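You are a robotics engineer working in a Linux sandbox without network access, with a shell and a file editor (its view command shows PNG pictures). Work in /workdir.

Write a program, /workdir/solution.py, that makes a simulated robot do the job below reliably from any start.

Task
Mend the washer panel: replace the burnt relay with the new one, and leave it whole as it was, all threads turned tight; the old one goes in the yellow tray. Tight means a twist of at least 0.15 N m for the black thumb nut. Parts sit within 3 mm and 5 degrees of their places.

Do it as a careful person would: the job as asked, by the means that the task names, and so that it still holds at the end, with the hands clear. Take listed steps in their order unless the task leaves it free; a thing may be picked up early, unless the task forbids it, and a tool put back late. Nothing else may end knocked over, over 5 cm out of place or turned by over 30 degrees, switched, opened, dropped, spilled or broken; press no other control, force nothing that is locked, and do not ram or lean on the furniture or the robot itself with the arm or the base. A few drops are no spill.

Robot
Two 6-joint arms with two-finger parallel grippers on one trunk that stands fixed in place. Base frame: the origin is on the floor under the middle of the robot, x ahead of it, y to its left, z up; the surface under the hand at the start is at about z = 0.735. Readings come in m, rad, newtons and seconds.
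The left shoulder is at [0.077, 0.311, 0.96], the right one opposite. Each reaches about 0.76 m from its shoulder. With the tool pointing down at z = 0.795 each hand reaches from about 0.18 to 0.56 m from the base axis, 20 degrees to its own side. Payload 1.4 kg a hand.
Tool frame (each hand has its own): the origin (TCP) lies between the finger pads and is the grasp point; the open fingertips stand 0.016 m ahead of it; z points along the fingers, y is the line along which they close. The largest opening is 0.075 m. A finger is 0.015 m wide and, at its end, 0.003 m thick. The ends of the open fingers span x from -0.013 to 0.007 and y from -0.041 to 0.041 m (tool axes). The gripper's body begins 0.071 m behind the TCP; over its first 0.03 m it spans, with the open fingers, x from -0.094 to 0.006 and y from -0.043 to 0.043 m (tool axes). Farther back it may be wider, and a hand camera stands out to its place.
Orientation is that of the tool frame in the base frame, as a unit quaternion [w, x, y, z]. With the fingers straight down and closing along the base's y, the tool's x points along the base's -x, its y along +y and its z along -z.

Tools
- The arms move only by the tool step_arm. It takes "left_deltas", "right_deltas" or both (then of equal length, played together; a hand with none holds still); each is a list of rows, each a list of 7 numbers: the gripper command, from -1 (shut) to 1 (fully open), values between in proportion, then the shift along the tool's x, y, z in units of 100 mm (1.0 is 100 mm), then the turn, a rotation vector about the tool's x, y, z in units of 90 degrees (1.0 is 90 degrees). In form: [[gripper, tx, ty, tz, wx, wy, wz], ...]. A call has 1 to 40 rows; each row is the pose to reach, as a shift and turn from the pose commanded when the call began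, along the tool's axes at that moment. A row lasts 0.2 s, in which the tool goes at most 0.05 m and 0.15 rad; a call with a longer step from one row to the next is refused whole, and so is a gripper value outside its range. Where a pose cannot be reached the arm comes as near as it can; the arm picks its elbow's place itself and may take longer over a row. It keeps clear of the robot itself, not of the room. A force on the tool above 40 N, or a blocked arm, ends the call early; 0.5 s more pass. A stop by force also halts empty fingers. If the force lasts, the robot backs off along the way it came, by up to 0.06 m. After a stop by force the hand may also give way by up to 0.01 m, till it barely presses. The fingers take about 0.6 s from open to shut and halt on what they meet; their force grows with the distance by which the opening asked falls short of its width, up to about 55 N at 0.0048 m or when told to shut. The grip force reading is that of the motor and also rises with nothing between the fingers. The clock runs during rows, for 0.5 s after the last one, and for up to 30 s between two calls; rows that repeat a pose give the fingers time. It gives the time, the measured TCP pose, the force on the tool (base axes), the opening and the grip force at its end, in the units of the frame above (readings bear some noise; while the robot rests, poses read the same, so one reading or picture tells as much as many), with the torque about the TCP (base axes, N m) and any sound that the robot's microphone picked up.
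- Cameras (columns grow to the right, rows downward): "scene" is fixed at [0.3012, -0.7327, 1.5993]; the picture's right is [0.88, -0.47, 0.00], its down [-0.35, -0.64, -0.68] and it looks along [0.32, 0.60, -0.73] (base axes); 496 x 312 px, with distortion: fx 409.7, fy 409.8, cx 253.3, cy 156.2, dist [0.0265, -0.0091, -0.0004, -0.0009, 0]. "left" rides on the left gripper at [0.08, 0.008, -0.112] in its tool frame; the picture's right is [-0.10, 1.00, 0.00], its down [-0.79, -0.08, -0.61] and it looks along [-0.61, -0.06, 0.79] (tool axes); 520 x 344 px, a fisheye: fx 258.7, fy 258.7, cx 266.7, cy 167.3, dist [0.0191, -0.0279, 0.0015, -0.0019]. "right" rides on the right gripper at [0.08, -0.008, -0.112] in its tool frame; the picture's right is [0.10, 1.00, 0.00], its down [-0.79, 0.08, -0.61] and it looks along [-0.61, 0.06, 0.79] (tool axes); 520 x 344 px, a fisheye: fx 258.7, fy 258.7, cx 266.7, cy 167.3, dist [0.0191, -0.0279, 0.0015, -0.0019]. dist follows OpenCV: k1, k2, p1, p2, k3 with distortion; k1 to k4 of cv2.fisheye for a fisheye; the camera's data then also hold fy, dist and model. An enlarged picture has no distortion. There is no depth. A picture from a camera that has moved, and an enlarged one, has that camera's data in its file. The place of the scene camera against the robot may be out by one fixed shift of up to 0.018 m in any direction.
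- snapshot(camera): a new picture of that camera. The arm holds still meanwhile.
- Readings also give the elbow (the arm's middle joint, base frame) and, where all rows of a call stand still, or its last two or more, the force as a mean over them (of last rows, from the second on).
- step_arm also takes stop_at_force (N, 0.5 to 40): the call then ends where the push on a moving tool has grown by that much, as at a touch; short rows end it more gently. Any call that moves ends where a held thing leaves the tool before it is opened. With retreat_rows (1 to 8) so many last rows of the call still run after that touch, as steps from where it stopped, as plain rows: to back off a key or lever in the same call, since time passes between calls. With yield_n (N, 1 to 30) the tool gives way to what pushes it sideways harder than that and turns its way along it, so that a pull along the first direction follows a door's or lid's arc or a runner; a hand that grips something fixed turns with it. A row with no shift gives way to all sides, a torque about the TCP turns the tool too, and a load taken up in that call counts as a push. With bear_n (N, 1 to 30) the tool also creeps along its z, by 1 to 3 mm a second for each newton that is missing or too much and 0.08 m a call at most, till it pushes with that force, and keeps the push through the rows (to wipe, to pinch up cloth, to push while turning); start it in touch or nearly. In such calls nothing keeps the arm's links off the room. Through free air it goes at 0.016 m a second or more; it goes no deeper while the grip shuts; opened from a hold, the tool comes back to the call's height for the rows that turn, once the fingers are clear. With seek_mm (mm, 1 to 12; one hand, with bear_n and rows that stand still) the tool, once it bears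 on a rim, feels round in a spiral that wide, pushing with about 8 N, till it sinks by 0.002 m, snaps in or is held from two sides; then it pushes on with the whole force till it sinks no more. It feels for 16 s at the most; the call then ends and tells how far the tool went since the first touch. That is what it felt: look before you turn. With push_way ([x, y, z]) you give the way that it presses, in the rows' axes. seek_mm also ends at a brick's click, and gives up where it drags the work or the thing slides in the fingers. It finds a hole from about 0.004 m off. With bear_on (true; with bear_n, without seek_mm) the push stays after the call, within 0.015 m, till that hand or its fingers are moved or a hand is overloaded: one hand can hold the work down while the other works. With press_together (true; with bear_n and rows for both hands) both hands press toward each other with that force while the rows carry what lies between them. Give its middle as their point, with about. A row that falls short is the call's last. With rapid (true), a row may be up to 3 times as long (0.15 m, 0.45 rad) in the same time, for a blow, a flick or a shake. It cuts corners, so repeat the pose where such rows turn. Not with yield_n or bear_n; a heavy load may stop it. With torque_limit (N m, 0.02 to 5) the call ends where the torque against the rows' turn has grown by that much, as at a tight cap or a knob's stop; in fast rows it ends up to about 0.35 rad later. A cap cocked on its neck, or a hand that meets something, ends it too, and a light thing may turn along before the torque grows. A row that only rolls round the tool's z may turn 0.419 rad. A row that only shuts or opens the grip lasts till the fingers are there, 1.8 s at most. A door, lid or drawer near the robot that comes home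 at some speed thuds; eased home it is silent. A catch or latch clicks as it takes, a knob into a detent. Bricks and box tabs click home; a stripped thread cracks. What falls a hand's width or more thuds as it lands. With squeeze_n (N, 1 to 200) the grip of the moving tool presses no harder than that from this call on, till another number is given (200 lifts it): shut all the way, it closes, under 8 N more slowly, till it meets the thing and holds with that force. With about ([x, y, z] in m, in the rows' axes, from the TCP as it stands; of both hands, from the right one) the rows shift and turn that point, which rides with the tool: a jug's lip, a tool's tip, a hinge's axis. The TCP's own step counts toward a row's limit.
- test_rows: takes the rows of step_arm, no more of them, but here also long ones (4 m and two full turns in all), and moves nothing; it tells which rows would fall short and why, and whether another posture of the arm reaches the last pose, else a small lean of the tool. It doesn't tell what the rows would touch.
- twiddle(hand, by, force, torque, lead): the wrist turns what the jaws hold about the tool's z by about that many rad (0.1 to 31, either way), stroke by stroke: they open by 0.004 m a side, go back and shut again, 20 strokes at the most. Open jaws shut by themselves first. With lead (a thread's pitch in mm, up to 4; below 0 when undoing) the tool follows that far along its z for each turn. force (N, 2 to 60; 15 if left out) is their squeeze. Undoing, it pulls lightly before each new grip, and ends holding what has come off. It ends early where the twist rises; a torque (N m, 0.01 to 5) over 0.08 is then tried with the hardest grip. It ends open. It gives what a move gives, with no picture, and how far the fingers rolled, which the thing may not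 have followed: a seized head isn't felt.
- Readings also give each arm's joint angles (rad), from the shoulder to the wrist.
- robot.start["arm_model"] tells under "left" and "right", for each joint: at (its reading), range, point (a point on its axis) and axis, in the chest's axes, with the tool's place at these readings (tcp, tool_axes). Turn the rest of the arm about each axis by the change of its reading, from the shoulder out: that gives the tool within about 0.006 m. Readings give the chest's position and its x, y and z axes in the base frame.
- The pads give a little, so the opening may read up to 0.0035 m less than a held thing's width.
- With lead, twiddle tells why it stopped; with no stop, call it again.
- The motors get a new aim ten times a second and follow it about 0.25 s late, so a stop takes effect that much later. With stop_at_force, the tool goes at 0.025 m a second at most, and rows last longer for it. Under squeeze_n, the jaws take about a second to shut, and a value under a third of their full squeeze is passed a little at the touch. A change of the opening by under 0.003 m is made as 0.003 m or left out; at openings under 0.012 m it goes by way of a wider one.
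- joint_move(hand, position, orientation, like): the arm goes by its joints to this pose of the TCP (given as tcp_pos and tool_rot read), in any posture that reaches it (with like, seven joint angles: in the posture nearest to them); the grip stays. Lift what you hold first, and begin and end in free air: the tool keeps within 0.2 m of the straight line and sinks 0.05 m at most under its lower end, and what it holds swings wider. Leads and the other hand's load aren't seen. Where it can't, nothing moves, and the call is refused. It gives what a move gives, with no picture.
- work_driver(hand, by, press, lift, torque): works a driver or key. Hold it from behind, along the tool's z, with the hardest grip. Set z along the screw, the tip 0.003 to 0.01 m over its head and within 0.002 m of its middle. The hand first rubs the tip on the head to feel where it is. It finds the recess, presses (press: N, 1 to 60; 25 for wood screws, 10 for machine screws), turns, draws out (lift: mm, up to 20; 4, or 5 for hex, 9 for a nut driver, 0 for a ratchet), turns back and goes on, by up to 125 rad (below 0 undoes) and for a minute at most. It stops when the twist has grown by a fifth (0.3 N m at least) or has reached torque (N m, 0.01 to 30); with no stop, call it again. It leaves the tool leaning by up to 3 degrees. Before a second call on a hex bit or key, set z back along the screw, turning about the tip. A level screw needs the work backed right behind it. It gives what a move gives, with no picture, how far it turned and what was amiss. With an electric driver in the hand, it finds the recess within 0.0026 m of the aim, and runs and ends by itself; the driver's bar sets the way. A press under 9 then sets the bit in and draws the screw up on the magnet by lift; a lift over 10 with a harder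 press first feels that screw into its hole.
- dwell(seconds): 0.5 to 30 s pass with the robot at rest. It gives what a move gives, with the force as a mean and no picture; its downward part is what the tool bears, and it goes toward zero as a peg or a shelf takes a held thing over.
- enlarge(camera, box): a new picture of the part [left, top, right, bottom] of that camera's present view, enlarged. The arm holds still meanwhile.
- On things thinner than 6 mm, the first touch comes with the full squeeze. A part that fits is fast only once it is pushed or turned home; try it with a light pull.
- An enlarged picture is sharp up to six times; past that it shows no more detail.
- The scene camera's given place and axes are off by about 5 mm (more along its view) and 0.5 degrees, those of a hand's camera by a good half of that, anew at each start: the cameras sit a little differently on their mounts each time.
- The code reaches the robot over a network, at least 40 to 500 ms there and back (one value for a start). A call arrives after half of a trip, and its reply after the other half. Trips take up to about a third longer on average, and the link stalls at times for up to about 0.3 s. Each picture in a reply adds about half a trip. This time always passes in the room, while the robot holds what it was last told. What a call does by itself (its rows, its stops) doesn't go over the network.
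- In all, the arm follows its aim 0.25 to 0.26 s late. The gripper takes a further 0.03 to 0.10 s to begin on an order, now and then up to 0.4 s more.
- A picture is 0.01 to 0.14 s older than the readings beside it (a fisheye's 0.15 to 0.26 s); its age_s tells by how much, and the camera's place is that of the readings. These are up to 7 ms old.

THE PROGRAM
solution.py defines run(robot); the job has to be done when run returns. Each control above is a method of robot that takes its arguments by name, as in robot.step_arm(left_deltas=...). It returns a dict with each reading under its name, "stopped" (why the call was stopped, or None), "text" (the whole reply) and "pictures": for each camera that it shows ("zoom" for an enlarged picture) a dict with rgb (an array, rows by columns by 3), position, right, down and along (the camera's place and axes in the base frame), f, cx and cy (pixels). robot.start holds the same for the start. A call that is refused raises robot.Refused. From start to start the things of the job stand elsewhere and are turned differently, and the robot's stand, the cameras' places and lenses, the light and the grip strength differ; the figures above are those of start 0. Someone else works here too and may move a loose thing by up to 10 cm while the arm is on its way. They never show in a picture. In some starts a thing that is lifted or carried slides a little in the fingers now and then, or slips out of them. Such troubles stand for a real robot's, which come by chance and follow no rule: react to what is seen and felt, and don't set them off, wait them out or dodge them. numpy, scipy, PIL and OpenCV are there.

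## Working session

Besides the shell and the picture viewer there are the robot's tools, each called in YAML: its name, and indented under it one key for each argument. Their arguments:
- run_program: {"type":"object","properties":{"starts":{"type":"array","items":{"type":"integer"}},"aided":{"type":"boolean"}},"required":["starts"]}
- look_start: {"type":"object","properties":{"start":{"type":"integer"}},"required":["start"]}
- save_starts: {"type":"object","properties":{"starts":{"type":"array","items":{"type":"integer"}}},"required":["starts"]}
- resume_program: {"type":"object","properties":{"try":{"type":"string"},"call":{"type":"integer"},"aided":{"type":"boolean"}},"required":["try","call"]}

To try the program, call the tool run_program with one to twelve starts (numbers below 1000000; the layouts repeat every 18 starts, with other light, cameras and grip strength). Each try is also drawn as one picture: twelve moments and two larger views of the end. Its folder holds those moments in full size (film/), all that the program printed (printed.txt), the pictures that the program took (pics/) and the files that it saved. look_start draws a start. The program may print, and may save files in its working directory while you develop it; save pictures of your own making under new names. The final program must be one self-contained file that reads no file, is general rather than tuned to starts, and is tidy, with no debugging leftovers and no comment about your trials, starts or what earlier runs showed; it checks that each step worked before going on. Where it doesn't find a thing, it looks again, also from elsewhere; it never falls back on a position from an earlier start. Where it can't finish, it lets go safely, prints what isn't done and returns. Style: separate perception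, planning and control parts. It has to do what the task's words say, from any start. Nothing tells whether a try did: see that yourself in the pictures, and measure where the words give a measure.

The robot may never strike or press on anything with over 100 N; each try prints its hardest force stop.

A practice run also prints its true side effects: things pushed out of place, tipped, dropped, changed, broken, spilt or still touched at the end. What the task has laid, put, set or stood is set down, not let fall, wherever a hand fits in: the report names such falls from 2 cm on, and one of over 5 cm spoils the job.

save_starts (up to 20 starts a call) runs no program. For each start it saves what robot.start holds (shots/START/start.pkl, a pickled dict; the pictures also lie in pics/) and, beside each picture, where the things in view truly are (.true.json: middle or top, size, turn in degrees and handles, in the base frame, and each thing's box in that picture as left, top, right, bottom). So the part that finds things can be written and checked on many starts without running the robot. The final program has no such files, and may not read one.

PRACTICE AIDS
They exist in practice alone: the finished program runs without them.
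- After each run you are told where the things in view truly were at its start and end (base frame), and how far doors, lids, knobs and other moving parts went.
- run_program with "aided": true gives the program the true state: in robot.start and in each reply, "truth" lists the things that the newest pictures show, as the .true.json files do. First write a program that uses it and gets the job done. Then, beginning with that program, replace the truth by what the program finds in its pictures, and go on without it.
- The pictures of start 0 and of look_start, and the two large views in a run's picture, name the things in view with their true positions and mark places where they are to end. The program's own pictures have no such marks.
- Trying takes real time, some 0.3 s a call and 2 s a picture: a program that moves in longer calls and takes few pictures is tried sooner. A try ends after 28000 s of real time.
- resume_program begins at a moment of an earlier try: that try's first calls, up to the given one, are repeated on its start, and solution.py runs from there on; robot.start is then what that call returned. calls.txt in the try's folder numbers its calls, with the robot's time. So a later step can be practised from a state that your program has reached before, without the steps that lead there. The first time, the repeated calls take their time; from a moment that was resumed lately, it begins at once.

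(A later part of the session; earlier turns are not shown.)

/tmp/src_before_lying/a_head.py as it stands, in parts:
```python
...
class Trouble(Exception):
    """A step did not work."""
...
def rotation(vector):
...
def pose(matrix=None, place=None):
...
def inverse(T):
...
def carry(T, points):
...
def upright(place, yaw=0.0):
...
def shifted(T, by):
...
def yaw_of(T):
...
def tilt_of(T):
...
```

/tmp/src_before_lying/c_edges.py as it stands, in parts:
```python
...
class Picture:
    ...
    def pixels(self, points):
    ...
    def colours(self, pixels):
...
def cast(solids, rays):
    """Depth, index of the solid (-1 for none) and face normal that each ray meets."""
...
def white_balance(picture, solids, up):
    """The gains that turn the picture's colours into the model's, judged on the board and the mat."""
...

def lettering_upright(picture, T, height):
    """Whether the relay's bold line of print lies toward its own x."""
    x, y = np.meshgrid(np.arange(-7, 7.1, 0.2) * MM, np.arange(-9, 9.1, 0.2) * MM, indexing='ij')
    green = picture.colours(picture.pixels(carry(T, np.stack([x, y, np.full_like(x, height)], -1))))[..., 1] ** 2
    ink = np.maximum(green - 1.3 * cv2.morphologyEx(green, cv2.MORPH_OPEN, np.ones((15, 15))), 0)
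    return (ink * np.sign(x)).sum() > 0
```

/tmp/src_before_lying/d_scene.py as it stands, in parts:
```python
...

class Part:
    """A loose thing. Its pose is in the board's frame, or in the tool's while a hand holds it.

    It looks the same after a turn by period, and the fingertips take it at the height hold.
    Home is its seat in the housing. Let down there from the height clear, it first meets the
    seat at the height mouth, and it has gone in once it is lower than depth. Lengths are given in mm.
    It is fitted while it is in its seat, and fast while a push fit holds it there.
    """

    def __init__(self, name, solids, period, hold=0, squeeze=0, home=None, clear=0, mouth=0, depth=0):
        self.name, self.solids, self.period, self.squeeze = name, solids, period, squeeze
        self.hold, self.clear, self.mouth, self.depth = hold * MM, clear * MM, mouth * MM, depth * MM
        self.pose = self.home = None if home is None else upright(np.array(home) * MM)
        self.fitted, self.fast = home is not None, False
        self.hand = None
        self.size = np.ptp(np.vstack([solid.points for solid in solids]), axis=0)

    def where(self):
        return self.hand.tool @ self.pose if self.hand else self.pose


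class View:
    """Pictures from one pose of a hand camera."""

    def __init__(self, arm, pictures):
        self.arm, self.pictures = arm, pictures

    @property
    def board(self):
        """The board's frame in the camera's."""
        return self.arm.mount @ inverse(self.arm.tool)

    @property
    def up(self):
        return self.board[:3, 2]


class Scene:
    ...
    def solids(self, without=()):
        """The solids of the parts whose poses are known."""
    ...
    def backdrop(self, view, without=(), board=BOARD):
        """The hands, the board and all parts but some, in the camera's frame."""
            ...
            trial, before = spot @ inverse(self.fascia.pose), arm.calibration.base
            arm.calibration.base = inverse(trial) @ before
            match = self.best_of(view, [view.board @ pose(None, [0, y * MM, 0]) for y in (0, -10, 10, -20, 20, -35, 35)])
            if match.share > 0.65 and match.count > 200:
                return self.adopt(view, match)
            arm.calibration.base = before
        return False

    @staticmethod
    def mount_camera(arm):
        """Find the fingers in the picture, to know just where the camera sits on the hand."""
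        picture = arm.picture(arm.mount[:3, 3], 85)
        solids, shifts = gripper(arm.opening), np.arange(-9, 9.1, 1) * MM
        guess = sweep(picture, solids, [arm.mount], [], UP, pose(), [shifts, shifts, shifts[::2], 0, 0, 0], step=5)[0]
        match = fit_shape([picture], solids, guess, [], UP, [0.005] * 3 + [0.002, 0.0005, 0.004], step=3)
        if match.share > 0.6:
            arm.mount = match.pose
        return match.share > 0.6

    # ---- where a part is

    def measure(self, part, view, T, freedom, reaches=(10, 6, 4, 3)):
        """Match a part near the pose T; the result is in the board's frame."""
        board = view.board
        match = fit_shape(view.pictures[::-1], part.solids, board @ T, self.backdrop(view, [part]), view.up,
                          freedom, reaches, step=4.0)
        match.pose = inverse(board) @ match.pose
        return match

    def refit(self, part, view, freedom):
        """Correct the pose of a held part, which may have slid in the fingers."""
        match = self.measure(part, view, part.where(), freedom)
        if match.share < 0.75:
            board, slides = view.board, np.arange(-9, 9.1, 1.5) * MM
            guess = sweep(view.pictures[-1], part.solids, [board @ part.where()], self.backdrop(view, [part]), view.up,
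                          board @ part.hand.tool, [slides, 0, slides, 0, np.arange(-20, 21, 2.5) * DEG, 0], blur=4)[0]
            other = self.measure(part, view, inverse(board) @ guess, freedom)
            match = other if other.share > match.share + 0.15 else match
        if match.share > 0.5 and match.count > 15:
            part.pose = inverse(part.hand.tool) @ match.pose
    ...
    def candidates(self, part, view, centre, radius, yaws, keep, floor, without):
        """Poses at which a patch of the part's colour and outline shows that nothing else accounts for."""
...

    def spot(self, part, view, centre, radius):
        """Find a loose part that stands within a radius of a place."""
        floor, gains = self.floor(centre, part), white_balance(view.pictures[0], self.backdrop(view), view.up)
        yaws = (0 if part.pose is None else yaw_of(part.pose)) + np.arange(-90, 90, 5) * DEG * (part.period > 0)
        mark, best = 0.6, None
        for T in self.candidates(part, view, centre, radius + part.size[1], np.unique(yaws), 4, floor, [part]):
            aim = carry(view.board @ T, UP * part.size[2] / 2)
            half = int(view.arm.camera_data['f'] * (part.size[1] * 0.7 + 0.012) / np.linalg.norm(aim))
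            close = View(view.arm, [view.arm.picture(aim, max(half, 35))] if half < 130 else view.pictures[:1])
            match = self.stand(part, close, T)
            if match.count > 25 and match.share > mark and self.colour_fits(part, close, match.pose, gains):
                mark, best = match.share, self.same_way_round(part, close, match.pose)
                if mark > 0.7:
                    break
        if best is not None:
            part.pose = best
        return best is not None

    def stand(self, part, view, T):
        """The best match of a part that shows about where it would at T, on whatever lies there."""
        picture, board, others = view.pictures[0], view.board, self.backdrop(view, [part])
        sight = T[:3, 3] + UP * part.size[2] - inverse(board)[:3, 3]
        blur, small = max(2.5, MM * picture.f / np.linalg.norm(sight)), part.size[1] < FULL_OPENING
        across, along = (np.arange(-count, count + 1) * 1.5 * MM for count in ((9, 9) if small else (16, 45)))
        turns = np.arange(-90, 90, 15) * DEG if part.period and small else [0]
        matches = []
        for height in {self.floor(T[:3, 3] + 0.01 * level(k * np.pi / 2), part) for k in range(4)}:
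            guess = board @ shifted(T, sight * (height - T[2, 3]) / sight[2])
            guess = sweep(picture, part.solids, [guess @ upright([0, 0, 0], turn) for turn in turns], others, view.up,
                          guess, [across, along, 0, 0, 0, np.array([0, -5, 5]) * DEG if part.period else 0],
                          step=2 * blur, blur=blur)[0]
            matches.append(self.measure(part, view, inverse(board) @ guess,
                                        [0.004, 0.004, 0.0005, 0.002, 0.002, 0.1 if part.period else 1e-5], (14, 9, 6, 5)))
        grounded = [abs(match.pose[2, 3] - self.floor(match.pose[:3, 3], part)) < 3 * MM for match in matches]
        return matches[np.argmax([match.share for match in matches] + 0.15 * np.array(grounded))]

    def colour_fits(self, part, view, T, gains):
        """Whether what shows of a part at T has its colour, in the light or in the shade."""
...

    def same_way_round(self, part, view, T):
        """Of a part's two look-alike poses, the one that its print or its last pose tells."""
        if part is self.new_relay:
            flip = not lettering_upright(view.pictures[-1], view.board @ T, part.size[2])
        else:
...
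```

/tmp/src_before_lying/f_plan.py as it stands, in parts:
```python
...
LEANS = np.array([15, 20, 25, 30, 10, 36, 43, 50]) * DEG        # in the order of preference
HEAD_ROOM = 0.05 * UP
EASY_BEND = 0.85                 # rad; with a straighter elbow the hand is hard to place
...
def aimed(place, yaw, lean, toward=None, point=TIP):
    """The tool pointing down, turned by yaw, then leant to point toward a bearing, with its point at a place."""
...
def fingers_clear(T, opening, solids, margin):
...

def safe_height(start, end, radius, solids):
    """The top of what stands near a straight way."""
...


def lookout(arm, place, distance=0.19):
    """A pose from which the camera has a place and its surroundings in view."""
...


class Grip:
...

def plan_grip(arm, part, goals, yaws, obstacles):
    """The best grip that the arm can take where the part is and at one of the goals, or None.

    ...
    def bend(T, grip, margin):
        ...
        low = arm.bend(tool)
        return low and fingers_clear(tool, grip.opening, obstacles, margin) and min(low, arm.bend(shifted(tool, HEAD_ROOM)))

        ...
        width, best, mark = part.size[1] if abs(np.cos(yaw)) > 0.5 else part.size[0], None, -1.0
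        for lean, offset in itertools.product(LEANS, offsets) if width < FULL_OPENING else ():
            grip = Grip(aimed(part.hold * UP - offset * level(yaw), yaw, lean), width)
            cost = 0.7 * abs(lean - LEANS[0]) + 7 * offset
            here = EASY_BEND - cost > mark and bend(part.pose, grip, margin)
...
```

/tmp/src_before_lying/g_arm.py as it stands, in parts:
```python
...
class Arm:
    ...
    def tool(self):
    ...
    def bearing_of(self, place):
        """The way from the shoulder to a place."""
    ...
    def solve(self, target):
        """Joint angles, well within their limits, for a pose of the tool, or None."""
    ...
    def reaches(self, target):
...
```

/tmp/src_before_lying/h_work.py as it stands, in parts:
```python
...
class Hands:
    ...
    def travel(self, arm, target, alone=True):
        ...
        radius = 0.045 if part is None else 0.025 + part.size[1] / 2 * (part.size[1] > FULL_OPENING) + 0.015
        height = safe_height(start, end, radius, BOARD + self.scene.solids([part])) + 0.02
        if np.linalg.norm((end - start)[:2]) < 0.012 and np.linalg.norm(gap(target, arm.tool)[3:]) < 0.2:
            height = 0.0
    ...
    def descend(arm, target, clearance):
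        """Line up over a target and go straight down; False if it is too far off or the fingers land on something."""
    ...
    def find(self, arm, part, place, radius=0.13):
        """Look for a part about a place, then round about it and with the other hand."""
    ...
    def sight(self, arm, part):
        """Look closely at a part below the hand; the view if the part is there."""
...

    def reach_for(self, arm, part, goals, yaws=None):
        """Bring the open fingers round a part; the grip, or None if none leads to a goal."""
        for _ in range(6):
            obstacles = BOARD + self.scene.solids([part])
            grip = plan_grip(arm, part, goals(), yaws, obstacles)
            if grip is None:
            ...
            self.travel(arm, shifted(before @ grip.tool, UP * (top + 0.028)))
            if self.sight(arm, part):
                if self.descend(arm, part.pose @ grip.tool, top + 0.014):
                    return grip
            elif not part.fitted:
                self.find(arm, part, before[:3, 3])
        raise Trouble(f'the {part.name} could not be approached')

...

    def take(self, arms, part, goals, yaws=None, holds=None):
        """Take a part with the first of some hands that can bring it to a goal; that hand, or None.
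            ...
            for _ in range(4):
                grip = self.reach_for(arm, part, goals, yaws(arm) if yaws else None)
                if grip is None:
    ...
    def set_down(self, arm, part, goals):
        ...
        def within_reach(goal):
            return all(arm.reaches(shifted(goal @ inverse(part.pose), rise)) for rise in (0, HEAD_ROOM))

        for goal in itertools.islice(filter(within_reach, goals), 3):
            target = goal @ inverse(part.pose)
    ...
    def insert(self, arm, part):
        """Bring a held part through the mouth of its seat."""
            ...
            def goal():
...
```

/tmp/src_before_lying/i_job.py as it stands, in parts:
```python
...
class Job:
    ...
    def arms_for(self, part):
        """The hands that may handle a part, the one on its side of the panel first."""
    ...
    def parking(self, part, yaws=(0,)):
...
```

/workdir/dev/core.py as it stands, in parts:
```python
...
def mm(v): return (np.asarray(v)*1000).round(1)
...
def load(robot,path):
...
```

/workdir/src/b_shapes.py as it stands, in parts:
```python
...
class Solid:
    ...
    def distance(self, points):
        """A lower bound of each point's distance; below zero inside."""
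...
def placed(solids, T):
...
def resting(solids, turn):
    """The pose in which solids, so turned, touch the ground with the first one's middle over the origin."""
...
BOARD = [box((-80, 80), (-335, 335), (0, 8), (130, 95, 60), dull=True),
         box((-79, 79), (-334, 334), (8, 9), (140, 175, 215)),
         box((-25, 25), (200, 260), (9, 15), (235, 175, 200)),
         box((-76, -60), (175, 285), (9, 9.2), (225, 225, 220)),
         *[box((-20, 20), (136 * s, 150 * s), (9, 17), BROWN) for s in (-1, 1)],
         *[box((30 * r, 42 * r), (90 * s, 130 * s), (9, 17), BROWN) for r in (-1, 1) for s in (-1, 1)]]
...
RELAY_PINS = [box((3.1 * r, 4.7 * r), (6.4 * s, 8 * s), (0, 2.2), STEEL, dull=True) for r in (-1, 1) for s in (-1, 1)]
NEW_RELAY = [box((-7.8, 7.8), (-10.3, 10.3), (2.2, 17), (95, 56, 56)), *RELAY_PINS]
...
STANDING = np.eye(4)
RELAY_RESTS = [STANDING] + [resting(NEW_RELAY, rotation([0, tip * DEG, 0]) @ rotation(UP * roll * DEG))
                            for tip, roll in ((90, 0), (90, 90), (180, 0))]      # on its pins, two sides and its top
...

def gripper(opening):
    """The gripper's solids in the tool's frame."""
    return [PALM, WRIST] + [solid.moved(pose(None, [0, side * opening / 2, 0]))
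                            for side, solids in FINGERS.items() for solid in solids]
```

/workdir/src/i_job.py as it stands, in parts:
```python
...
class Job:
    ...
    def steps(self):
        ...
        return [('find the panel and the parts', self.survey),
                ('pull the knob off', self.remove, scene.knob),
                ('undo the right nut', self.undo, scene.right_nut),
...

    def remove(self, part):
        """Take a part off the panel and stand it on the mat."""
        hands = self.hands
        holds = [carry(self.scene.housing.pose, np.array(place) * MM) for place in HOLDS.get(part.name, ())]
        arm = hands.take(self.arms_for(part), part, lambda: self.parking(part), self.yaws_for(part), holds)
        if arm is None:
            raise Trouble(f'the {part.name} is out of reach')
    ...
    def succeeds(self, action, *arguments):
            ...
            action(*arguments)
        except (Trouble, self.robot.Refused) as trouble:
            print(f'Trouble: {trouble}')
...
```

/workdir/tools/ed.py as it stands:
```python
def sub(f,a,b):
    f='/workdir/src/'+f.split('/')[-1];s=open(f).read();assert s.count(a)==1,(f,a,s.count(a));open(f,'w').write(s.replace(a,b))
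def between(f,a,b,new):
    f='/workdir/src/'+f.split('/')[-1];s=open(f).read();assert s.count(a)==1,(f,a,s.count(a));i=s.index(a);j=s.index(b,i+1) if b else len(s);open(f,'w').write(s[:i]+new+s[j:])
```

```bash
cd /workdir; cat > /tmp/e.py <<'E'
import sys;sys.path.insert(0,'/workdir/tools')
from ed import *
# ---- cues
between('c_edges.py','def lettering_upright(',None,'''def relay_print(picture, T):
    """How bright each spot on the top of a relay at T is against its surroundings, and the spots' x and y."""
    x, y = np.meshgrid(np.arange(-7, 7.1, 0.2) * MM, np.arange(-9, 9.1, 0.2) * MM, indexing='ij')
    green = picture.colours(picture.pixels(carry(T, np.stack([x, y, np.full_like(x, 17 * MM)], -1))))[..., 1] ** 2 + 30
    return green, cv2.morphologyEx(green, cv2.MORPH_OPEN, np.ones((15, 15))), x, y


def lettering_upright(picture, T):
    """Whether the relay's bold line of print lies toward its own x."""
    green, ground, x, _ = relay_print(picture, T)
    return (np.maximum(green - 1.3 * ground, 0) * np.sign(x)).sum() > 0


def relay_marks(picture, T, others):
    """How far the print and the pins speak for a relay at T (above 0) or against it. What is hidden says nothing."""
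    green, ground, x, y = relay_print(picture, T)
    ink = (green > 1.5 * ground)[(np.abs(x) < 6 * MM) & (np.abs(y) < 4.5 * MM)].mean()
    top = carry(T, UP * 17 * MM)
    facing = np.clip(5 * (-T[:3, 2] @ top / np.linalg.norm(top) - 0.15), 0, 1)
    pins = np.array([pin.points.mean(0) - UP * 0.6 * MM for pin in RELAY_PINS])
    spots = pins[:, None] + np.array(list(itertools.product((-0.4, 0, 0.4), (-0.5, 0, 0.5), (-0.3, 0.3)))) * MM
    left, middle, right = (picture.colours(picture.pixels(carry(T, spots + [0, aside * MM, 0]))).mean(-1) + 5
                           for aside in (-2.2, 0, 2.2))
    contrast = np.log(middle / np.maximum(left, right)).max(1)
    pins = carry(T, pins)
    shown = cast(placed(NEW_RELAY[:1], T) + others, pins / pins[:, 2:])[0] > pins[:, 2]
    return facing * (min(ink / 0.2, 1) - 0.5) + np.mean(shown * (np.clip(contrast / 0.3, 0, 1) - 0.5))
''')
sub('c_edges.py','''"""How bright each spot on the top of a relay at T is against its surroundings, and the spots' x and y."""''','''"""The brightness of spots on the top of a relay at T, that of their surroundings, and the spots' x and y."""''')
# ---- parts
between('d_scene.py','class Part:','class View:','''class Part:
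    """A loose thing. Its pose is in the board's frame, or in the tool's while a hand holds it.

    It looks the same after a turn by period, and the fingertips take it at the height hold.
    Home is its seat in the housing. Let down there from the height clear, it first meets the
    seat at the height mouth, and it has gone in once it is lower than depth. Lengths are given in mm.
    It is fitted while it is in its seat, and fast while a push fit holds it there.
    """

    def __init__(self, name, shape, period, hold=0, squeeze=0, home=None, clear=0, mouth=0, depth=0):
        self.name, self.shape, self.period, self.squeeze = name, shape, period, squeeze
        self.handle, self.clear, self.mouth, self.depth = UP * hold * MM, clear * MM, mouth * MM, depth * MM
        self.pose = self.home = None if home is None else upright(np.array(home) * MM)
        self.fitted, self.fast = home is not None, False
        self.hand = None
        self.lay(STANDING)

    def lay(self, rest):
        """Take the part to rest on a certain face. Its pose is then that of its shape so turned."""
        self.rest, self.solids, self.hold = rest, placed(self.shape, rest), carry(rest, self.handle)[2]
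        self.size = np.ptp(np.vstack([solid.points for solid in self.solids]), axis=0)

    @property
    def standing(self):
        return np.allclose(self.rest, STANDING)

    def where(self):
        return self.hand.tool @ self.pose if self.hand else self.pose


''')
between('d_scene.py','    def spot(self, part, view, centre, radius):','    def stand(self','''    def spot(self, part, view, centre, radius):
        """Find a loose part within a radius of a place."""
        floor, gains = self.floor(centre, part), white_balance(view.pictures[0], self.backdrop(view), view.up)
        yaws = (0 if part.pose is None else yaw_of(part.pose)) + np.arange(-90, 90, 5) * DEG * (part.period > 0)
        mark, best = 0.6, None
        for T in self.candidates(part, view, centre, radius + part.size[1], np.unique(yaws), 4, floor, [part]):
            aim = carry(view.board @ T, UP * part.size[2] / 2)
            half = int(view.arm.camera_data['f'] * (part.size[1] * 0.7 + 0.012) / np.linalg.norm(aim))
            close = View(view.arm, [view.arm.picture(aim, max(half, 35))] if half < 130 else view.pictures[:1])
            match = self.stand(part, close, T)
            if match.count <= 25 or not self.colour_fits(part, close, match.pose, gains):
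                continue
            worth, rest, T = self.read_relay(part, close, match.pose) if part is self.new_relay \\
                else (match.share, part.rest, self.same_way_round(part, match.pose))
            if worth > mark:
                mark, best = worth, (rest, upright(T[:3, 3], yaw_of(T)))
            if mark > 0.7:
                break
        if best is not None:
            part.lay(best[0])
            part.pose = best[1]
        return best is not None

''')
between('d_scene.py','    def same_way_round(',None,'''    @staticmethod
    def same_way_round(part, T):
        """Of a part's two look-alike poses, the one nearer to its last."""
        flip = part.period == np.pi and part.pose is not None and abs(yaw_of(inverse(part.pose) @ T)) > np.pi / 2
        return T @ upright([0, 0, 0], np.pi * flip)

    def read_relay(self, relay, view, T):
        """The relay's body is nearly a cube, so its print and its pins tell which way it lies: a mark, the rest, the pose."""
        picture, others, before, found = view.pictures[0], self.backdrop(view, [relay]), relay.rest, []
        for rest in sorted(RELAY_RESTS, key=lambda rest: not np.allclose(rest, before)):
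            relay.lay(rest)
            guess = self.same_way_round(relay, self.stand(relay, view, T).pose)
            for quarters in range(4):
                match = self.measure(relay, view, guess @ upright([0, 0, 0], quarters * np.pi / 2),
                                     [0.002, 0.002, 0.0005, 0.002, 0.002, 0.05], (8, 6, 5))
                marks = relay_marks(picture, view.board @ match.pose @ rest, others)
                found.append((match.share + 0.8 * marks + 0.05 * (not found) if match.share > 0.6 else 0, rest, match.pose))
            worth, rest, best = max(found, key=lambda entry: entry[0])
            if worth > 1.1:
                break
        relay.lay(before)
        flip = rest is STANDING and not lettering_upright(picture, view.board @ best)
        return worth, rest, best @ upright([0, 0, 0], np.pi * flip)
''')
# ---- planning
sub('b_shapes.py','''

def gripper(opening):''','''JUTTING_BALLS = np.array([(80, 0, -115, 24), (-90, 45, -58, 13), (-90, -45, -58, 13)]) * MM      # lowest in a steep lean


def gripper(opening):''')
sub('f_plan.py','''HEAD_ROOM = 0.05 * UP''','''BACK_LEANS = np.array([-35, -31]) * DEG                         # with which a lying part is taken to be tipped up
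TIPPING = np.array([81, 75]) * DEG                              # so far tipped, it rocks on onto its next face
HEAD_ROOM = 0.05 * UP''')
sub('f_plan.py','''def safe_height(start''','''def hand_clear(T, solids):
    """Whether the camera and the finger rail keep off the bench and what stands on it."""
    centres, radii = carry(T, JUTTING_BALLS[:, :3]), JUTTING_BALLS[:, 3]
    return (centres[:, 2] > radii).all() and all((solid.distance(centres) > radii + 0.004).all() for solid in solids)


def safe_height(start''')
sub('f_plan.py','''def lookout(arm''','''def travel_height(tool, target, point, radius, solids):
    """How high a point of the tool has to go for all within a radius of it, and the hand, to pass over the solids."""
    start, end = carry(tool, point), carry(target, point)
    heights = [safe_height(start, end, radius, solids)]
    for *centre, size in JUTTING_BALLS:
        a, b = carry(tool, centre), carry(target, centre)
        heights.append(safe_height(a, b, size + 0.03, solids) + size - min(a[2] - start[2], b[2] - end[2]))
    return max(heights) + 0.02


def lookout(arm''')
sub('f_plan.py','def plan_grip(arm, part, goals, yaws, obstacles):','def plan_grip(arm, part, goals, yaws, obstacles, leans=LEANS):')
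sub('f_plan.py','''        return low and fingers_clear(tool, grip.opening, obstacles, margin) and min(low, arm.bend(shifted(tool, HEAD_ROOM)))''',
'''        clear = low and fingers_clear(tool, grip.opening, obstacles, margin) and hand_clear(tool, obstacles)
        return clear and min(low, arm.bend(shifted(tool, HEAD_ROOM)))''')
sub('f_plan.py','in itertools.product(LEANS, offsets) if width','in itertools.product(leans, offsets) if width')
sub('f_plan.py','abs(lean - LEANS[0]) + 7','abs(lean - leans[0]) + 7')
# ---- skills
sub('h_work.py','''        height = safe_height(start, end, radius, BOARD + self.scene.solids([part])) + 0.02
''','''        height = travel_height(arm.tool, target, lowest, radius, BOARD + self.scene.solids([part]))
''')
sub('h_work.py','''    def reach_for(self, arm, part, goals, yaws=None):
        """Bring the open fingers round a part; the grip, or None if none leads to a goal."""
        for _ in range(6):
            obstacles = BOARD + self.scene.solids([part])
            grip = plan_grip(arm, part, goals(), yaws, obstacles)''','''    def reach_for(self, arm, part, goals, yaws, leans):
        """Bring the open fingers round a part; the grip, or None if none leads to a goal."""
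        rest = part.rest
        for _ in range(6):
            grip = plan_grip(arm, part, goals(), yaws, BOARD + self.scene.solids([part]), leans)''')
sub('h_work.py','''            if self.sight(arm, part):
                if self.descend(arm, part.pose @ grip.tool, top + 0.014):
                    return grip
            elif not part.fitted:
                self.find(arm, part, before[:3, 3])
''','''            seen = self.sight(arm, part)
            if not seen and not part.fitted:
                self.find(arm, part, before[:3, 3])
            if not np.allclose(part.rest, rest):
                raise Trouble(f'the {part.name} lies on another face')
            if seen and self.descend(arm, part.pose @ grip.tool, top + 0.014):
                return grip
''')
sub('h_work.py','def take(self, arms, part, goals, yaws=None, holds=None):','def take(self, arms, part, goals, yaws=None, holds=None, leans=LEANS):')
sub('h_work.py','yaws(arm) if yaws else None)','yaws(arm) if yaws else None, leans)')
sub('h_work.py','''            return all(arm.reaches(shifted(goal @ inverse(part.pose), rise)) for rise in (0, HEAD_ROOM))

''','''            tool = goal @ inverse(part.pose)
            return arm.reaches(tool) and arm.reaches(shifted(tool, HEAD_ROOM)) and hand_clear(tool, obstacles)

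        obstacles = BOARD + self.scene.solids([part])
''')
# ---- job
sub('i_job.py','''                ('pull the knob off',''','''                ('stand the new relay on its pins', self.stand_up, scene.new_relay),
                ('pull the knob off',''')
sub('i_job.py','''    def remove(self, part):''','''    def stand_up(self, part):
        """Tip a part that lies on another face till it stands, first turning it to where a hand can do that."""
        hands, arms = self.hands, self.arms_for(part)

        def spots():
            return self.parking(part, (90 * DEG, -90 * DEG))

        def tipped():
            return [spot @ resting(part.solids, rotation([0, -angle, 0])) for angle in TIPPING for spot in spots()]

        def handy():
            obstacles, trial = BOARD + self.scene.solids([part]), copy.copy(part)
            for trial.pose in spots():
                if any(plan_grip(arm, trial, tipped(), [0], obstacles, BACK_LEANS) for arm in arms):
                    return [trial.pose]
            return []

        for _ in range(6):
            if part.standing:
                return
            arm, goals = hands.take(arms, part, tipped, lambda _: [0], leans=BACK_LEANS), tipped
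            if arm is None:
                arm, goals = hands.take(arms, part, handy, lambda _: [0, np.pi]), handy
            if arm is None:
                break
            hands.set_down(arm, part, goals())
            hands.find(arm, part, part.pose[:3, 3])
        raise Trouble(f'the {part.name} cannot be stood up')

    def remove(self, part):''')
sub('i_job.py','''        hands = self.hands
        for _ in range(3):
            arm = hands.take(self.arms_for(part), part, lambda: [self''','''        hands = self.hands
        self.stand_up(part)
        for _ in range(3):
            arm = hands.take(self.arms_for(part), part, lambda: [self''')
sub('i_job.py','except (Trouble, self.robot.Refused) as trouble:','except (Trouble, self.robot.Refused, np.linalg.LinAlgError) as trouble:')
E
python3 /tmp/e.py
cat > /tmp/p2.py <<'E'
import sys;sys.path.insert(0,'/workdir/dev')
from core import *
import json
class R:
    def __init__(s,st): s.start=st;s.Refused=Exception
class Stop(Exception): pass
for k in (11,17,1,2):
    st=pickle.load(open(f'shots/{k}/start.pkl','rb'))
    things=json.load(open(glob.glob(f'shots/{k}/pics/*scene.true.json')[0]))
    things=things if isinstance(things,list) else things['things']
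    b=[t for t in things if t['name']=='panel kit board'][0];r=[t for t in things if t['name']=='new relay'][0]
    B=upright([*b['centre'][:2],0.735],(b['yaw']+90)*DEG)
    job=Job(R(st));sc=job.scene;H=job.hands;p=sc.new_relay
    for a in (job.left,job.right): a.calibration.base=inverse(B)
    place=carry(inverse(B),r['centre'])*[1,1,0];place[2]=sc.floor(place,p)
    def take(arms,part,goals,yaws=None,holds=None,leans=LEANS):
        for a in arms:
            g=plan_grip(a,part,goals(),yaws(a),BOARD+sc.solids([part]),leans)
            if g:
                H.g=g;out.append(f'take {a.side[0]} lean {np.arcsin(g.tool[0,2]*-g.tool[0,0]/abs(g.tool[0,0]))/DEG:.0f} q{(a.solve(part.pose@g.tool)/DEG).round()}');return a
    def set_down(a,part,goals):
        ob=BOARD+sc.solids([part])
        for G in goals:
            t=G@H.g.tool
            if a.reaches(t) and a.reaches(shifted(t,HEAD_ROOM)) and hand_clear(t,ob):
                out.append(f'down {mm(G[:3,3])} yaw {yaw_of(G)/DEG:.0f} tilt {tilt_of(G)/DEG:.0f} q{(a.solve(t)/DEG).round()} cam z {mm(carry(t,JUTTING_BALLS[:,:3])[:,2]-JUTTING_BALLS[:,3])}')
                part.pose=upright(G[:3,3]*[1,1,0],yaw_of(G))
                if tilt_of(G)>1: part.lay(STANDING)
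                return
        out.append('NO DOWN');raise Trouble
    H.take=take;H.set_down=set_down;H.find=lambda *a:None
    print(k,mm(place),(job.left.chain.limits/DEG).round().tolist())
    for yaw in (163,108,-72,-17,45,-120):
        p.lay(RELAY_RESTS[1]);p.pose=upright(place,yaw*DEG);out=[];t0=time.time()
        try: job.stand_up(p)
        except Trouble as t: out.append('TROUBLE')
        print('  yaw',yaw,f'{time.time()-t0:.1f}s');[print('       ',o) for o in out]
E
python3 /tmp/p2.py
```

```text
11 [-98. 293.   0.] [[-148.0, 173.0], [-88.0, 118.0], [2.0, 175.0], [-88.0, 88.0], [2.0, 178.0], [-118.0, 118.0]]
  yaw 163 2.4s
        TROUBLE
  yaw 108 2.7s
        TROUBLE
  yaw -72 2.3s
        take l lean 15 q[  3.  36. 109.  29.  76. -69.]
        down [-165.  210.    0.] yaw -90 tilt 0 q[ 18.  29. 123.  23.  76. -71.] cam z [89.6 89.6 89.6]
        take l lean -35 q[ 39.  56.  91.  56. 117. -45.]
        down [-125.   202.3    9. ] yaw -90 tilt 81 q[  1.  37. 116.  26.  44. -89.] cam z [ 19.7 113.4 113.4]
  yaw -17 2.3s
        take l lean 15 q[  3.  34. 114.  17.  86. -13.]
        down [-165.  210.    0.] yaw -90 tilt 0 q[ 18.  29. 123.  23.  76. -71.] cam z [89.6 89.6 89.6]
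        take l lean -35 q[ 39.  56.  91.  56. 117. -45.]
        down [-125.   202.3    9. ] yaw -90 tilt 81 q[  1.  37. 116.  26.  44. -89.] cam z [ 19.7 113.4 113.4]
  yaw 45 2.2s
        take l lean 15 q[  4.  35. 112.  23. 101.  48.]
        down [-165.  210.    0.] yaw -90 tilt 0 q[ 18.  29. 123.  23.  76. -71.] cam z [89.6 89.6 89.6]
        take l lean -35 q[ 39.  56.  91.  56. 117. -45.]
        down [-125.   202.3    9. ] yaw -90 tilt 81 q[  1.  37. 116.  26.  44. -89.] cam z [ 19.7 113.4 113.4]
  yaw -120 3.5s
        take r lean 50 q[57. 78. 43.  9. 87. -2.]
        down [-165.  210.    0.] yaw -90 tilt 0 q[ 52.  57.  85.  -5.  62. -27.] cam z [  6.7 111.3 111.3]
        take l lean -35 q[ 39.  56.  91.  56. 117. -45.]
        down [-125.   202.3    9. ] yaw -90 tilt 81 q[  1.  37. 116.  26.  44. -89.] cam z [ 19.7 113.4 113.4]Traceback (most recent call last):
  File "/tmp/p2.py", line 11, in <module>
    b=[t for t in things if t['name']=='panel kit board'][0];r=[t for t in things if t['name']=='new relay'][0]
      ~~~~~~~~~~~~~~~~~~~~~~~~~~~~~~~~~~~~~~~~~~~~~~~~~~~^^^
IndexError: list index out of range
```

```bash
cd /workdir; cat > /tmp/e.py <<'E'
import sys;sys.path.insert(0,'/workdir/tools')
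from ed import *
between('i_job.py','''        def spots():
            return self.parking(part, (90 * DEG, -90 * DEG))''','''        for _ in range(6):
            if part.standing:''','''        def spots():
            return self.parking(part, np.array([-90, 90, -60, 60, 0]) * DEG)

        def tipped():
            return [spot @ resting(part.solids, rotation([0, -angle, 0])) for angle in TIPPING for spot in spots()]

        def handy():
            obstacles, goals, trial = BOARD + self.scene.solids([part]), tipped(), copy.copy(part)
            return [trial.pose for trial.pose in spots()[:40] if plan_grip(arms[0], trial, goals, [0], obstacles, BACK_LEANS)]

''')
E
python3 /tmp/e.py; sed -i "s/b=\[t for t in things if t\['name'\]=='panel kit board'\]\[0\]/b=([t for t in things if t['name']=='panel kit board']+[dict(centre=[.48,-.015],yaw=-90)])[0]/; s/for k in (11,17,1,2)/for k in (11,17)/" /tmp/p2.py; python3 /tmp/p2.py
```

```text
11 [-98. 293.   0.] [[-148.0, 173.0], [-88.0, 118.0], [2.0, 175.0], [-88.0, 88.0], [2.0, 178.0], [-118.0, 118.0]]
  yaw 163 2.1s
        TROUBLE
  yaw 108 2.2s
        TROUBLE
  yaw -72 2.1s
        take l lean 15 q[  3.  36. 109.  29.  76. -69.]
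        down [-165.  210.    0.] yaw -90 tilt 0 q[ 18.  29. 123.  23.  76. -71.] cam z [89.6 89.6 89.6]
        take l lean -35 q[ 39.  56.  91.  56. 117. -45.]
        down [-125.   202.3    9. ] yaw -90 tilt 81 q[  1.  37. 116.  26.  44. -89.] cam z [ 19.7 113.4 113.4]
  yaw -17 2.1s
        take l lean 15 q[  3.  34. 114.  17.  86. -13.]
        down [-165.  210.    0.] yaw -90 tilt 0 q[ 18.  29. 123.  23.  76. -71.] cam z [89.6 89.6 89.6]
        take l lean -35 q[ 39.  56.  91.  56. 117. -45.]
        down [-125.   202.3    9. ] yaw -90 tilt 81 q[  1.  37. 116.  26.  44. -89.] cam z [ 19.7 113.4 113.4]
  yaw 45 2.2s
        take l lean 15 q[  4.  35. 112.  23. 101.  48.]
        down [-165.  210.    0.] yaw -90 tilt 0 q[ 18.  29. 123.  23.  76. -71.] cam z [89.6 89.6 89.6]
        take l lean -35 q[ 39.  56.  91.  56. 117. -45.]
        down [-125.   202.3    9. ] yaw -90 tilt 81 q[  1.  37. 116.  26.  44. -89.] cam z [ 19.7 113.4 113.4]
  yaw -120 3.4s
        take r lean 50 q[57. 78. 43.  9. 87. -2.]
        down [-165.  210.    0.] yaw -90 tilt 0 q[ 52.  57.  85.  -5.  62. -27.] cam z [  6.7 111.3 111.3]
        take l lean -35 q[ 39.  56.  91.  56. 117. -45.]
        down [-125.   202.3    9. ] yaw -90 tilt 81 q[  1.  37. 116.  26.  44. -89.] cam z [ 19.7 113.4 113.4]
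17 [-113.  260.    0.] [[-148.0, 173.0], [-88.0, 118.0], [2.0, 175.0], [-88.0, 88.0], [2.0, 178.0], [-118.0, 118.0]]
  yaw 163 2.4s
        TROUBLE
  yaw 108 2.5s
        TROUBLE
  yaw -72 2.1s
        take l lean 15 q[  9.  26. 127.  19.  77. -62.]
        down [-165.  210.    0.] yaw -90 tilt 0 q[ 21.  21. 136.  17.  76. -68.] cam z [89.6 89.6 89.6]
        take l lean -35 q[ 44.  51. 103.  52. 114. -40.]
        down [-125.   202.3    9. ] yaw -90 tilt 81 q[  1.  31. 130.  19.  44. -89.] cam z [ 19.7 113.4 113.4]
  yaw -17 2.4s
        take l lean 15 q[ 10.  25. 130.  10.  88.  -7.]
        down [-165.  210.    0.] yaw -90 tilt 0 q[ 21.  21. 136.  17.  76. -68.] cam z [89.6 89.6 89.6]
        take l lean -35 q[ 44.  51. 103.  52. 114. -40.]
        down [-125.   202.3    9. ] yaw -90 tilt 81 q[  1.  31. 130.  19.  44. -89.] cam z [ 19.7 113.4 113.4]
  yaw 45 2.4s
        take l lean 15 q[ 11.  26. 128.  18. 102.  55.]
        down [-165.  210.    0.] yaw -90 tilt 0 q[ 21.  21. 136.  17.  76. -68.] cam z [89.6 89.6 89.6]
        take l lean -35 q[ 44.  51. 103.  52. 114. -40.]
        down [-125.   202.3    9. ] yaw -90 tilt 81 q[  1.  31. 130.  19.  44. -89.] cam z [ 19.7 113.4 113.4]
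  yaw -120 3.5s
        take r lean 36 q[61. 70. 50. 24. 90.  1.]
        down [-165.  210.    0.] yaw -90 tilt 0 q[ 59.  56.  79.  14.  72. -26.] cam z [ 42.8 107.6 107.6]
        take l lean -35 q[ 44.  51. 103.  52. 114. -40.]
        down [-125.   202.3    9. ] yaw -90 tilt 81 q[  1.  31. 130.  19.  44. -89.] cam z [ 19.7 113.4 113.4]
```

```bash
cd /workdir; cat > /tmp/p3.py <<'E'
import sys;sys.path.insert(0,'/workdir/dev')
from core import *
class R:
    def __init__(s,st): s.start=st;s.Refused=Exception
st=pickle.load(open(f'shots/11/start.pkl','rb'))
for c in ((.53,-.015),(.48,-.015),(.48,.085),(.53,-.065)):
    job=Job(R(st));sc=job.scene;p=sc.new_relay;a=job.left
    a.calibration.base=inverse(upright([*c,0.735]));p.lay(RELAY_RESTS[1]);ob=BOARD+sc.solids([p])
    print(c,'   yaws -120..120 step 15; letters: r reach, f fingers, h hand; grip -35 | down 46 | lying take yaw+180')
    for x in(-125,-165,-205):
      for y in(130,210,290):
        rows=[]
        for lean,z,dy in((-35,7.8,0),(46,9.6,0),(15,7.8,180)):
            row=''
            for yaw in range(-120,121,15):
                T=aimed(np.array([x,y,z])*MM,(yaw+dy)*DEG,lean*DEG)
                row+='r' if not(a.reaches(T) and a.reaches(shifted(T,HEAD_ROOM))) else 'f' if not fingers_clear(T,.039,ob,2*MM) else 'h' if not hand_clear(T,ob) else '.'
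            rows.append(row)
        print(f'  {x} {y} bearing {a.bearing_of(np.array([x,y,0])*MM)/DEG:4.0f}',' | '.join(rows))
E
python3 /tmp/p3.py
```

```text
(0.53, -0.015)    yaws -120..120 step 15; letters: r reach, f fingers, h hand; grip -35 | down 46 | lying take yaw+180
  -125 130 bearing  -28 rrrrrrrrrrrrrrrrr | r............rrrr | .rrrrrrrrrrrr....
  -125 210 bearing  -17 r.hrrrrrrrrhhrrrr | r............rrrr | .rrrrrrrrrrrr....
  -125 290 bearing   -4 rrhhhrrrrrrr..rrr | rr............rrr | ..rrrrrrrrrrrr...
  -165 130 bearing  -31 ...rrrrrrrhhrrrrr | r...........rrrrr | rrrrrrrrrrrr.....
  -165 210 bearing  -19 r..hrrrrrrhhhrrrr | r............rrrr | .rrrrrrrrrrrr....
  -165 290 bearing   -5 rr.hhhrrrrrh..rrr | rrr...........rrr | ..rrrrrrrrrrrr...
  -205 130 bearing  -35 ...rrrrrrhhhrrrrr | ............rrrrr | rrrrrrrrrrrr.....
  -205 210 bearing  -22 r....rrrrhhh.rrrr | r.....rr.....rrrr | .rrrrrrrrrrrr....
  -205 290 bearing   -5 rr...hhhhhhh..rrr | rrr...rrrr....rrr | ..rrrrrrrrrrrr...
(0.48, -0.015)    yaws -120..120 step 15; letters: r reach, f fingers, h hand; grip -35 | down 46 | lying take yaw+180
  -125 130 bearing  -32 ..hrrrrrrrhhrrrrr | r...........rrrrr | rrrrrrrrrrrr.....
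  -125 210 bearing  -20 r.hhrrrrrrhhhrrrr | r............rrrr | .rrrrrrrrrrrr....
  -125 290 bearing   -5 rrhhhhrrrrhh..rrr | rrr...........rrr | ..rrrrrrrrrrrr...
  -165 130 bearing  -36 ...rrrrrrhhhrrrrr | ............rrrrr | rrrrrrrrrrrr.....
  -165 210 bearing  -22 r..hhhrrhhhhhrrrr | r....rrrr....rrrr | .rrrrrrrrrrrr....
  -165 290 bearing   -6 rr.hhhhhhhhh..rrr | rrr...rrrr....rrr | ..rrrrrrrrrrrr...
  -205 130 bearing  -41 ....rrrhhhhhrrrrr | ....rrr....rrrrrr | rrrrrrrrrrrr.....
  -205 210 bearing  -26 r....hhhhhhh.rrrr | r...rrrrr...rrrrr | .rrrrrrrrrrrr....
  -205 290 bearing   -7 rr...hhhhhhh..rrr | rrr..rrrrrr..rrrr | ..rrrrrrrrrrrr...
(0.48, 0.085)    yaws -120..120 step 15; letters: r reach, f fingers, h hand; grip -35 | down 46 | lying take yaw+180
  -125 130 bearing  -16 r.hhhrrrrrhhhrrrr | rr...........rrrr | .rrrrrrrrrrrr....
  -125 210 bearing   -1 rrhhhhrrrrrhhhrrr | rrr.....r.....rrr | ..rrrrrrrrrrrr...
  -125 290 bearing   14 rrrhhhhrrrrr...rr | rrrr...........rr | ...rrrrrrrrrrrr..
  -165 130 bearing  -18 r..hhhhrhhhhhrrrr | rr...rrrr....rrrr | .rrrrrrrrrrrr....
  -165 210 bearing   -1 rr.hhhhhhhhhhhrrr | rrr...rrrrr...rrr | ..rrrrrrrrrrrr...
  -165 290 bearing   16 rrrrhhhhhhhh....r | rrrr....rrrr...rr | ....rrrrrrrrrrrr.
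  -205 130 bearing  -22 r....hhhhhhh.rrrr | rr..rrrrrr..rrrrr | .rrrrrrrrrrrr....
  -205 210 bearing   -1 rr...hhhhhhh..rrr | rrr..rrrrrrr..rrr | ..rrrrrrrrrrrr...
  -205 290 bearing   19 rrrr.hhhhhhh....r | rrrrr..rrrrrr..rr | ....rrrrrrrrrrrr.
(0.53, -0.065)    yaws -120..120 step 15; letters: r reach, f fingers, h hand; grip -35 | down 46 | lying take yaw+180
  -125 130 bearing  -34 rrrrrrrrrrrrrrrrr | ............rrrrr | rrrrrrrrrrrr.....
  -125 210 bearing  -24 rrhrrrrrrrrhrrrrr | r............rrrr | .rrrrrrrrrrrr....
  -125 290 bearing  -12 rrhhrrrrrrrh..rrr | rr............rrr | ..rrrrrrrrrrrr...
  -165 130 bearing  -38 r.rrrrrrrrhrrrrrr | ............rrrrr | rrrrrrrrrrrr.....
  -165 210 bearing  -27 r..rrrrrrrhhhrrrr | r............rrrr | .rrrrrrrrrrrr....
  -165 290 bearing  -14 rr.hhrrrrrhh..rrr | rr...........rrrr | ..rrrrrrrrrrrr...
  -205 130 bearing  -42 ..rrrrrrrrhhrrrrr | ............rrrrr | rrrrrrrrrrrr.....
  -205 210 bearing  -30 r...rrrrrhhhrrrrr | r...........rrrrr | rrrrrrrrrrrr.....
  -205 290 bearing  -16 r....hrrrhhh.rrrr | rr....rrr....rrrr | .rrrrrrrrrrrr....
```

```bash
cd /workdir; cat > /tmp/e.py <<'E'
import sys;sys.path.insert(0,'/workdir/tools')
from ed import *
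sub('b_shapes.py','(-90, 45, -58, 13), (-90, -45, -58, 13)]','(-88, 36, -78, 12), (-88, -36, -78, 12)]')
between('f_plan.py','BACK_LEANS =','HEAD_ROOM = 0.05','''STEEP_LEANS = np.array([45, -37]) * DEG                         # from one to the other, a lying part is tipped up
TIPPING = np.array([82, 76]) * DEG                              # so far tipped, it rocks on onto its next face
''')
between('i_job.py','''    def stand_up(self, part):''','''    def remove(self, part):''','''    def stand_up(self, part):
        """Tip a part that lies on another face till it stands, first turning it to where a hand can do that."""
        hands, arms, yaws = self.hands, self.arms_for(part), [np.pi, 0]

        def spots():
            return self.parking(part, np.array([-90, 90, -120, 120, -60, 60]) * DEG)

        def tipped():
            return [spot @ resting(part.solids, rotation([0, -angle, 0])) for angle in TIPPING for spot in spots()]

        def handy():
            obstacles, goals, trial = BOARD + self.scene.solids([part]), tipped(), copy.copy(part)
            return [trial.pose for trial.pose in spots()[:30] if plan_grip(arms[0], trial, goals, yaws, obstacles, STEEP_LEANS)]

        for _ in range(6):
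            if part.standing:
                return
            arm, goals = hands.take(arms, part, tipped, lambda _: yaws, leans=STEEP_LEANS), tipped
            if arm is None:
                arm, goals = hands.take(arms, part, handy, lambda _: yaws), handy
            if arm is None:
                break
            hands.set_down(arm, part, goals())
            hands.find(arm, part, part.pose[:3, 3])
        raise Trouble(f'the {part.name} cannot be stood up')

''')
E
python3 /tmp/e.py; python3 /tmp/p3.py | head -20; python3 /tmp/p2.py
```

```text
(0.53, -0.015)    yaws -120..120 step 15; letters: r reach, f fingers, h hand; grip -35 | down 46 | lying take yaw+180
  -125 130 bearing  -28 rrrrrrrrrrrrrrrrr | r............rrrr | .rrrrrrrrrrrr....
  -125 210 bearing  -17 r..rrrrrrrr..rrrr | r............rrrr | .rrrrrrrrrrrr....
  -125 290 bearing   -4 rr...rrrrrrr..rrr | rr............rrr | ..rrrrrrrrrrrr...
  -165 130 bearing  -31 ...rrrrrrr..rrrrr | r...........rrrrr | rrrrrrrrrrrr.....
  -165 210 bearing  -19 r...rrrrrr...rrrr | r............rrrr | .rrrrrrrrrrrr....
  -165 290 bearing   -5 rr....rrrrr...rrr | rrr...........rrr | ..rrrrrrrrrrrr...
  -205 130 bearing  -35 ...rrrrrr...rrrrr | ............rrrrr | rrrrrrrrrrrr.....
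  -205 210 bearing  -22 r....rrrr....rrrr | r.....rr.....rrrr | .rrrrrrrrrrrr....
  -205 290 bearing   -5 rr............rrr | rrr...rrrr....rrr | ..rrrrrrrrrrrr...
(0.48, -0.015)    yaws -120..120 step 15; letters: r reach, f fingers, h hand; grip -35 | down 46 | lying take yaw+180
  -125 130 bearing  -32 ...rrrrrrr..rrrrr | r...........rrrrr | rrrrrrrrrrrr.....
  -125 210 bearing  -20 r...rrrrrr...rrrr | r............rrrr | .rrrrrrrrrrrr....
  -125 290 bearing   -5 rr....rrrr....rrr | rrr...........rrr | ..rrrrrrrrrrrr...
  -165 130 bearing  -36 ...rrrrrrh..rrrrr | ............rrrrr | rrrrrrrrrrrr.....
  -165 210 bearing  -22 r.....rr.....rrrr | r....rrrr....rrrr | .rrrrrrrrrrrr....
  -165 290 bearing   -6 rr............rrr | rrr...rrrr....rrr | ..rrrrrrrrrrrr...
  -205 130 bearing  -41 ....rrr.....rrrrr | ....rrr....rrrrrr | rrrrrrrrrrrr.....
  -205 210 bearing  -26 r............rrrr | r...rrrrr...rrrrr | .rrrrrrrrrrrr....
  -205 290 bearing   -7 rr............rrr | rrr..rrrrrr..rrrr | ..rrrrrrrrrrrr...
11 [-98. 293.   0.] [[-148.0, 173.0], [-88.0, 118.0], [2.0, 175.0], [-88.0, 88.0], [2.0, 178.0], [-118.0, 118.0]]
  yaw 163 0.3s
        take l lean 45 q[ -1.  28. 146. -38.  77. -13.]
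        down [-125.   217.7    9.1] yaw 90 tilt 82 q[ 36.  62.  78.  63. 119. -48.] cam z [138.9  20.3  20.3]
  yaw 108 51.9s
        take l lean 15 q[  3.  36. 109.  29.  76. -69.]
        down [-125.  210.    0.] yaw 90 tilt 0 q[ 16.  35. 112.  29.  76. -73.] cam z [ 89.6 109.4 109.4]
        take l lean 45 q[  1.  37. 116.  25.  45. -88.]
        down [-125.   217.7    9.1] yaw 90 tilt 82 q[ 36.  62.  78.  63. 119. -48.] cam z [138.9  20.3  20.3]
  yaw -72 53.2s
        take l lean 15 q[  3.  36. 109.  29.  76. -69.]
        down [-125.  210.    0.] yaw -90 tilt 0 q[ 16.  35. 112.  29.  76. -73.] cam z [ 89.6 109.4 109.4]
        take l lean -37 q[ 36.  63.  78.  63. 119. -48.]
        down [-125.   202.3    9.1] yaw -90 tilt 82 q[  1.  37. 116.  26.  45. -88.] cam z [ 22.2 126.9 126.9]
  yaw -17 60.5s
        take l lean 15 q[  3.  34. 114.  17.  86. -13.]
        down [-125.  210.    0.] yaw -90 tilt 0 q[ 16.  35. 112.  29.  76. -73.] cam z [ 89.6 109.4 109.4]
        take l lean -37 q[ 36.  63.  78.  63. 119. -48.]
        down [-125.   202.3    9.1] yaw -90 tilt 82 q[  1.  37. 116.  26.  45. -88.] cam z [ 22.2 126.9 126.9]
  yaw 45 58.6s
        take l lean 15 q[  4.  35. 112.  23. 101.  48.]
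        down [-125.  210.    0.] yaw -90 tilt 0 q[ 16.  35. 112.  29.  76. -73.] cam z [ 89.6 109.4 109.4]
        take l lean -37 q[ 36.  63.  78.  63. 119. -48.]
        down [-125.   202.3    9.1] yaw -90 tilt 82 q[  1.  37. 116.  26.  45. -88.] cam z [ 22.2 126.9 126.9]
  yaw -120 0.4s
        take l lean 45 q[ 18.  35. 121.  12. 134.  74.]
        down [-125.   217.7    9.1] yaw 90 tilt 82 q[ 36.  62.  78.  63. 119. -48.] cam z [138.9  20.3  20.3]
17 [-113.  260.    0.] [[-148.0, 173.0], [-88.0, 118.0], [2.0, 175.0], [-88.0, 88.0], [2.0, 178.0], [-118.0, 118.0]]
  yaw 163 0.4s
        take l lean 45 q[  7.  22. 162. -49.  83.  -7.]
        down [-125.   217.7    9.1] yaw 90 tilt 82 q[ 40.  56.  92.  58. 117. -43.] cam z [138.9  20.3  20.3]
  yaw 108 0.4s
        take l lean 45 q[ -8.  27. 137.   6.  46. -76.]
        down [-125.   217.7    9.1] yaw 90 tilt 82 q[ 40.  56.  92.  58. 117. -43.] cam z [138.9  20.3  20.3]
  yaw -72 56.2s
        take l lean 15 q[  9.  26. 127.  19.  77. -62.]
        down [-125.  210.    0.] yaw -90 tilt 0 q[ 19.  27. 126.  22.  76. -71.] cam z [ 89.6 109.4 109.4]
        take l lean -37 q[ 40.  56.  92.  57. 117. -43.]
        down [-125.   202.3    9.1] yaw -90 tilt 82 q[  1.  30. 130.  19.  45. -88.] cam z [ 22.2 126.9 126.9]
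  yaw -17 54.6s
        take l lean 15 q[ 10.  25. 130.  10.  88.  -7.]
        down [-125.  210.    0.] yaw -90 tilt 0 q[ 19.  27. 126.  22.  76. -71.] cam z [ 89.6 109.4 109.4]
        take l lean -37 q[ 40.  56.  92.  57. 117. -43.]
        down [-125.   202.3    9.1] yaw -90 tilt 82 q[  1.  30. 130.  19.  45. -88.] cam z [ 22.2 126.9 126.9]
  yaw 45 3.1s
        take l lean -37 q[-7. 62. 80. 68. 68. 32.]
        down [-125.   202.3    9.1] yaw -90 tilt 82 q[  1.  30. 130.  19.  45. -88.] cam z [ 22.2 126.9 126.9]
  yaw -120 0.4s
        take l lean 45 q[ 28.  30. 130.  18. 135.  88.]
        down [-125.   217.7    9.1] yaw 90 tilt 82 q[ 40.  56.  92.  58. 117. -43.] cam z [138.9  20.3  20.3]
```

```bash
cd /workdir; python3 - <<'E'
import pickle,glob,numpy as np
for f in sorted(glob.glob('runs/038_*/log.pkl')):
    L=pickle.load(open(f,'rb'))
    q=np.array([[e['r'][s+'_joint angles'] for s in('left','right')] for e in L if 'left_joint angles' in e['r']])
    print(f[5:17],np.degrees(q[:,:,3].max(0)).round(),np.degrees(q[:,:,4].min(0)).round(),np.degrees(q[:,:,4].max(0)).round())
E
grep -n "no room" -B12 runs/038_start113/dev.txt | cut -c1-200
```

```text
038_start108 [123. 122.] [12.  5.] [81. 78.]
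038_start109 [128. 124.] [11.  7.] [80. 78.]
038_start110 [123. 134.] [18.  6.] [77. 77.]
038_start111 [123. 125.] [15. -0.] [78. 78.]
038_start112 [134. 122.] [ 7. 15.] [77. 77.]
038_start113 [122. 138.] [10.  6.] [77. 77.]
038_start114 [123. 131.] [16. 11.] [80. 77.]
038_start115 [127. 135.] [11.  5.] [77. 78.]
038_start118 [123. 123.] [15.  4.] [78. 77.]
038_start119 [125. 124.] [18.  1.] [77. 77.]
038_start121 [123. 123.] [13.  6.] [78. 77.]
038_start122 [128. 124.] [11. 10.] [77. 77.]
2-  mount left True [-2.6  1.2  0.5 -0.5 -0.   2.5]
3-  [5] look l n=400 s=0.97 [-27.7  20.2   4.8 -19.6 -81.4   4.3] 
4-  mount right True [ 4.6 -0.  -1.7 -0.3 -0.   0.9]
5-  [10] look r n=414 s=0.98 [-20.6 -14.7   0.4  45.7 -77.4  14.7] 
6-  [13] look r n=177 s=0.95 [22.   1.8  4.7 14.  -7.4 -2.1] 
7-     spot tray True (array([   1. , -254.9,    8.3]), 0) true None
8-  [18] look l n=342 s=0.97 [ 0.8  0.4  1.3 -1.2 -0.8  0.4] 
9-     spot new relay True (array([-46.5, 320.3,   9.3]), -35) true None
10-== checkpoint 1 call 19 t=41.5
11-###### 1 pull the knob off
12-  [24] look r n=812 s=0.97 [-3.4 -1.3  0.2  0.5  7.3 -0.1] 
13-     trim True 3 [-0.5  1.1  1.8] -> [-0.8  0.7  1.5] [-0. -2.  0.]
14:!!! [29] Trouble: no room for a second hand on the panel in ['remove', 'take', 'pull_off', 'hold_down', 'plan_helper']
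```

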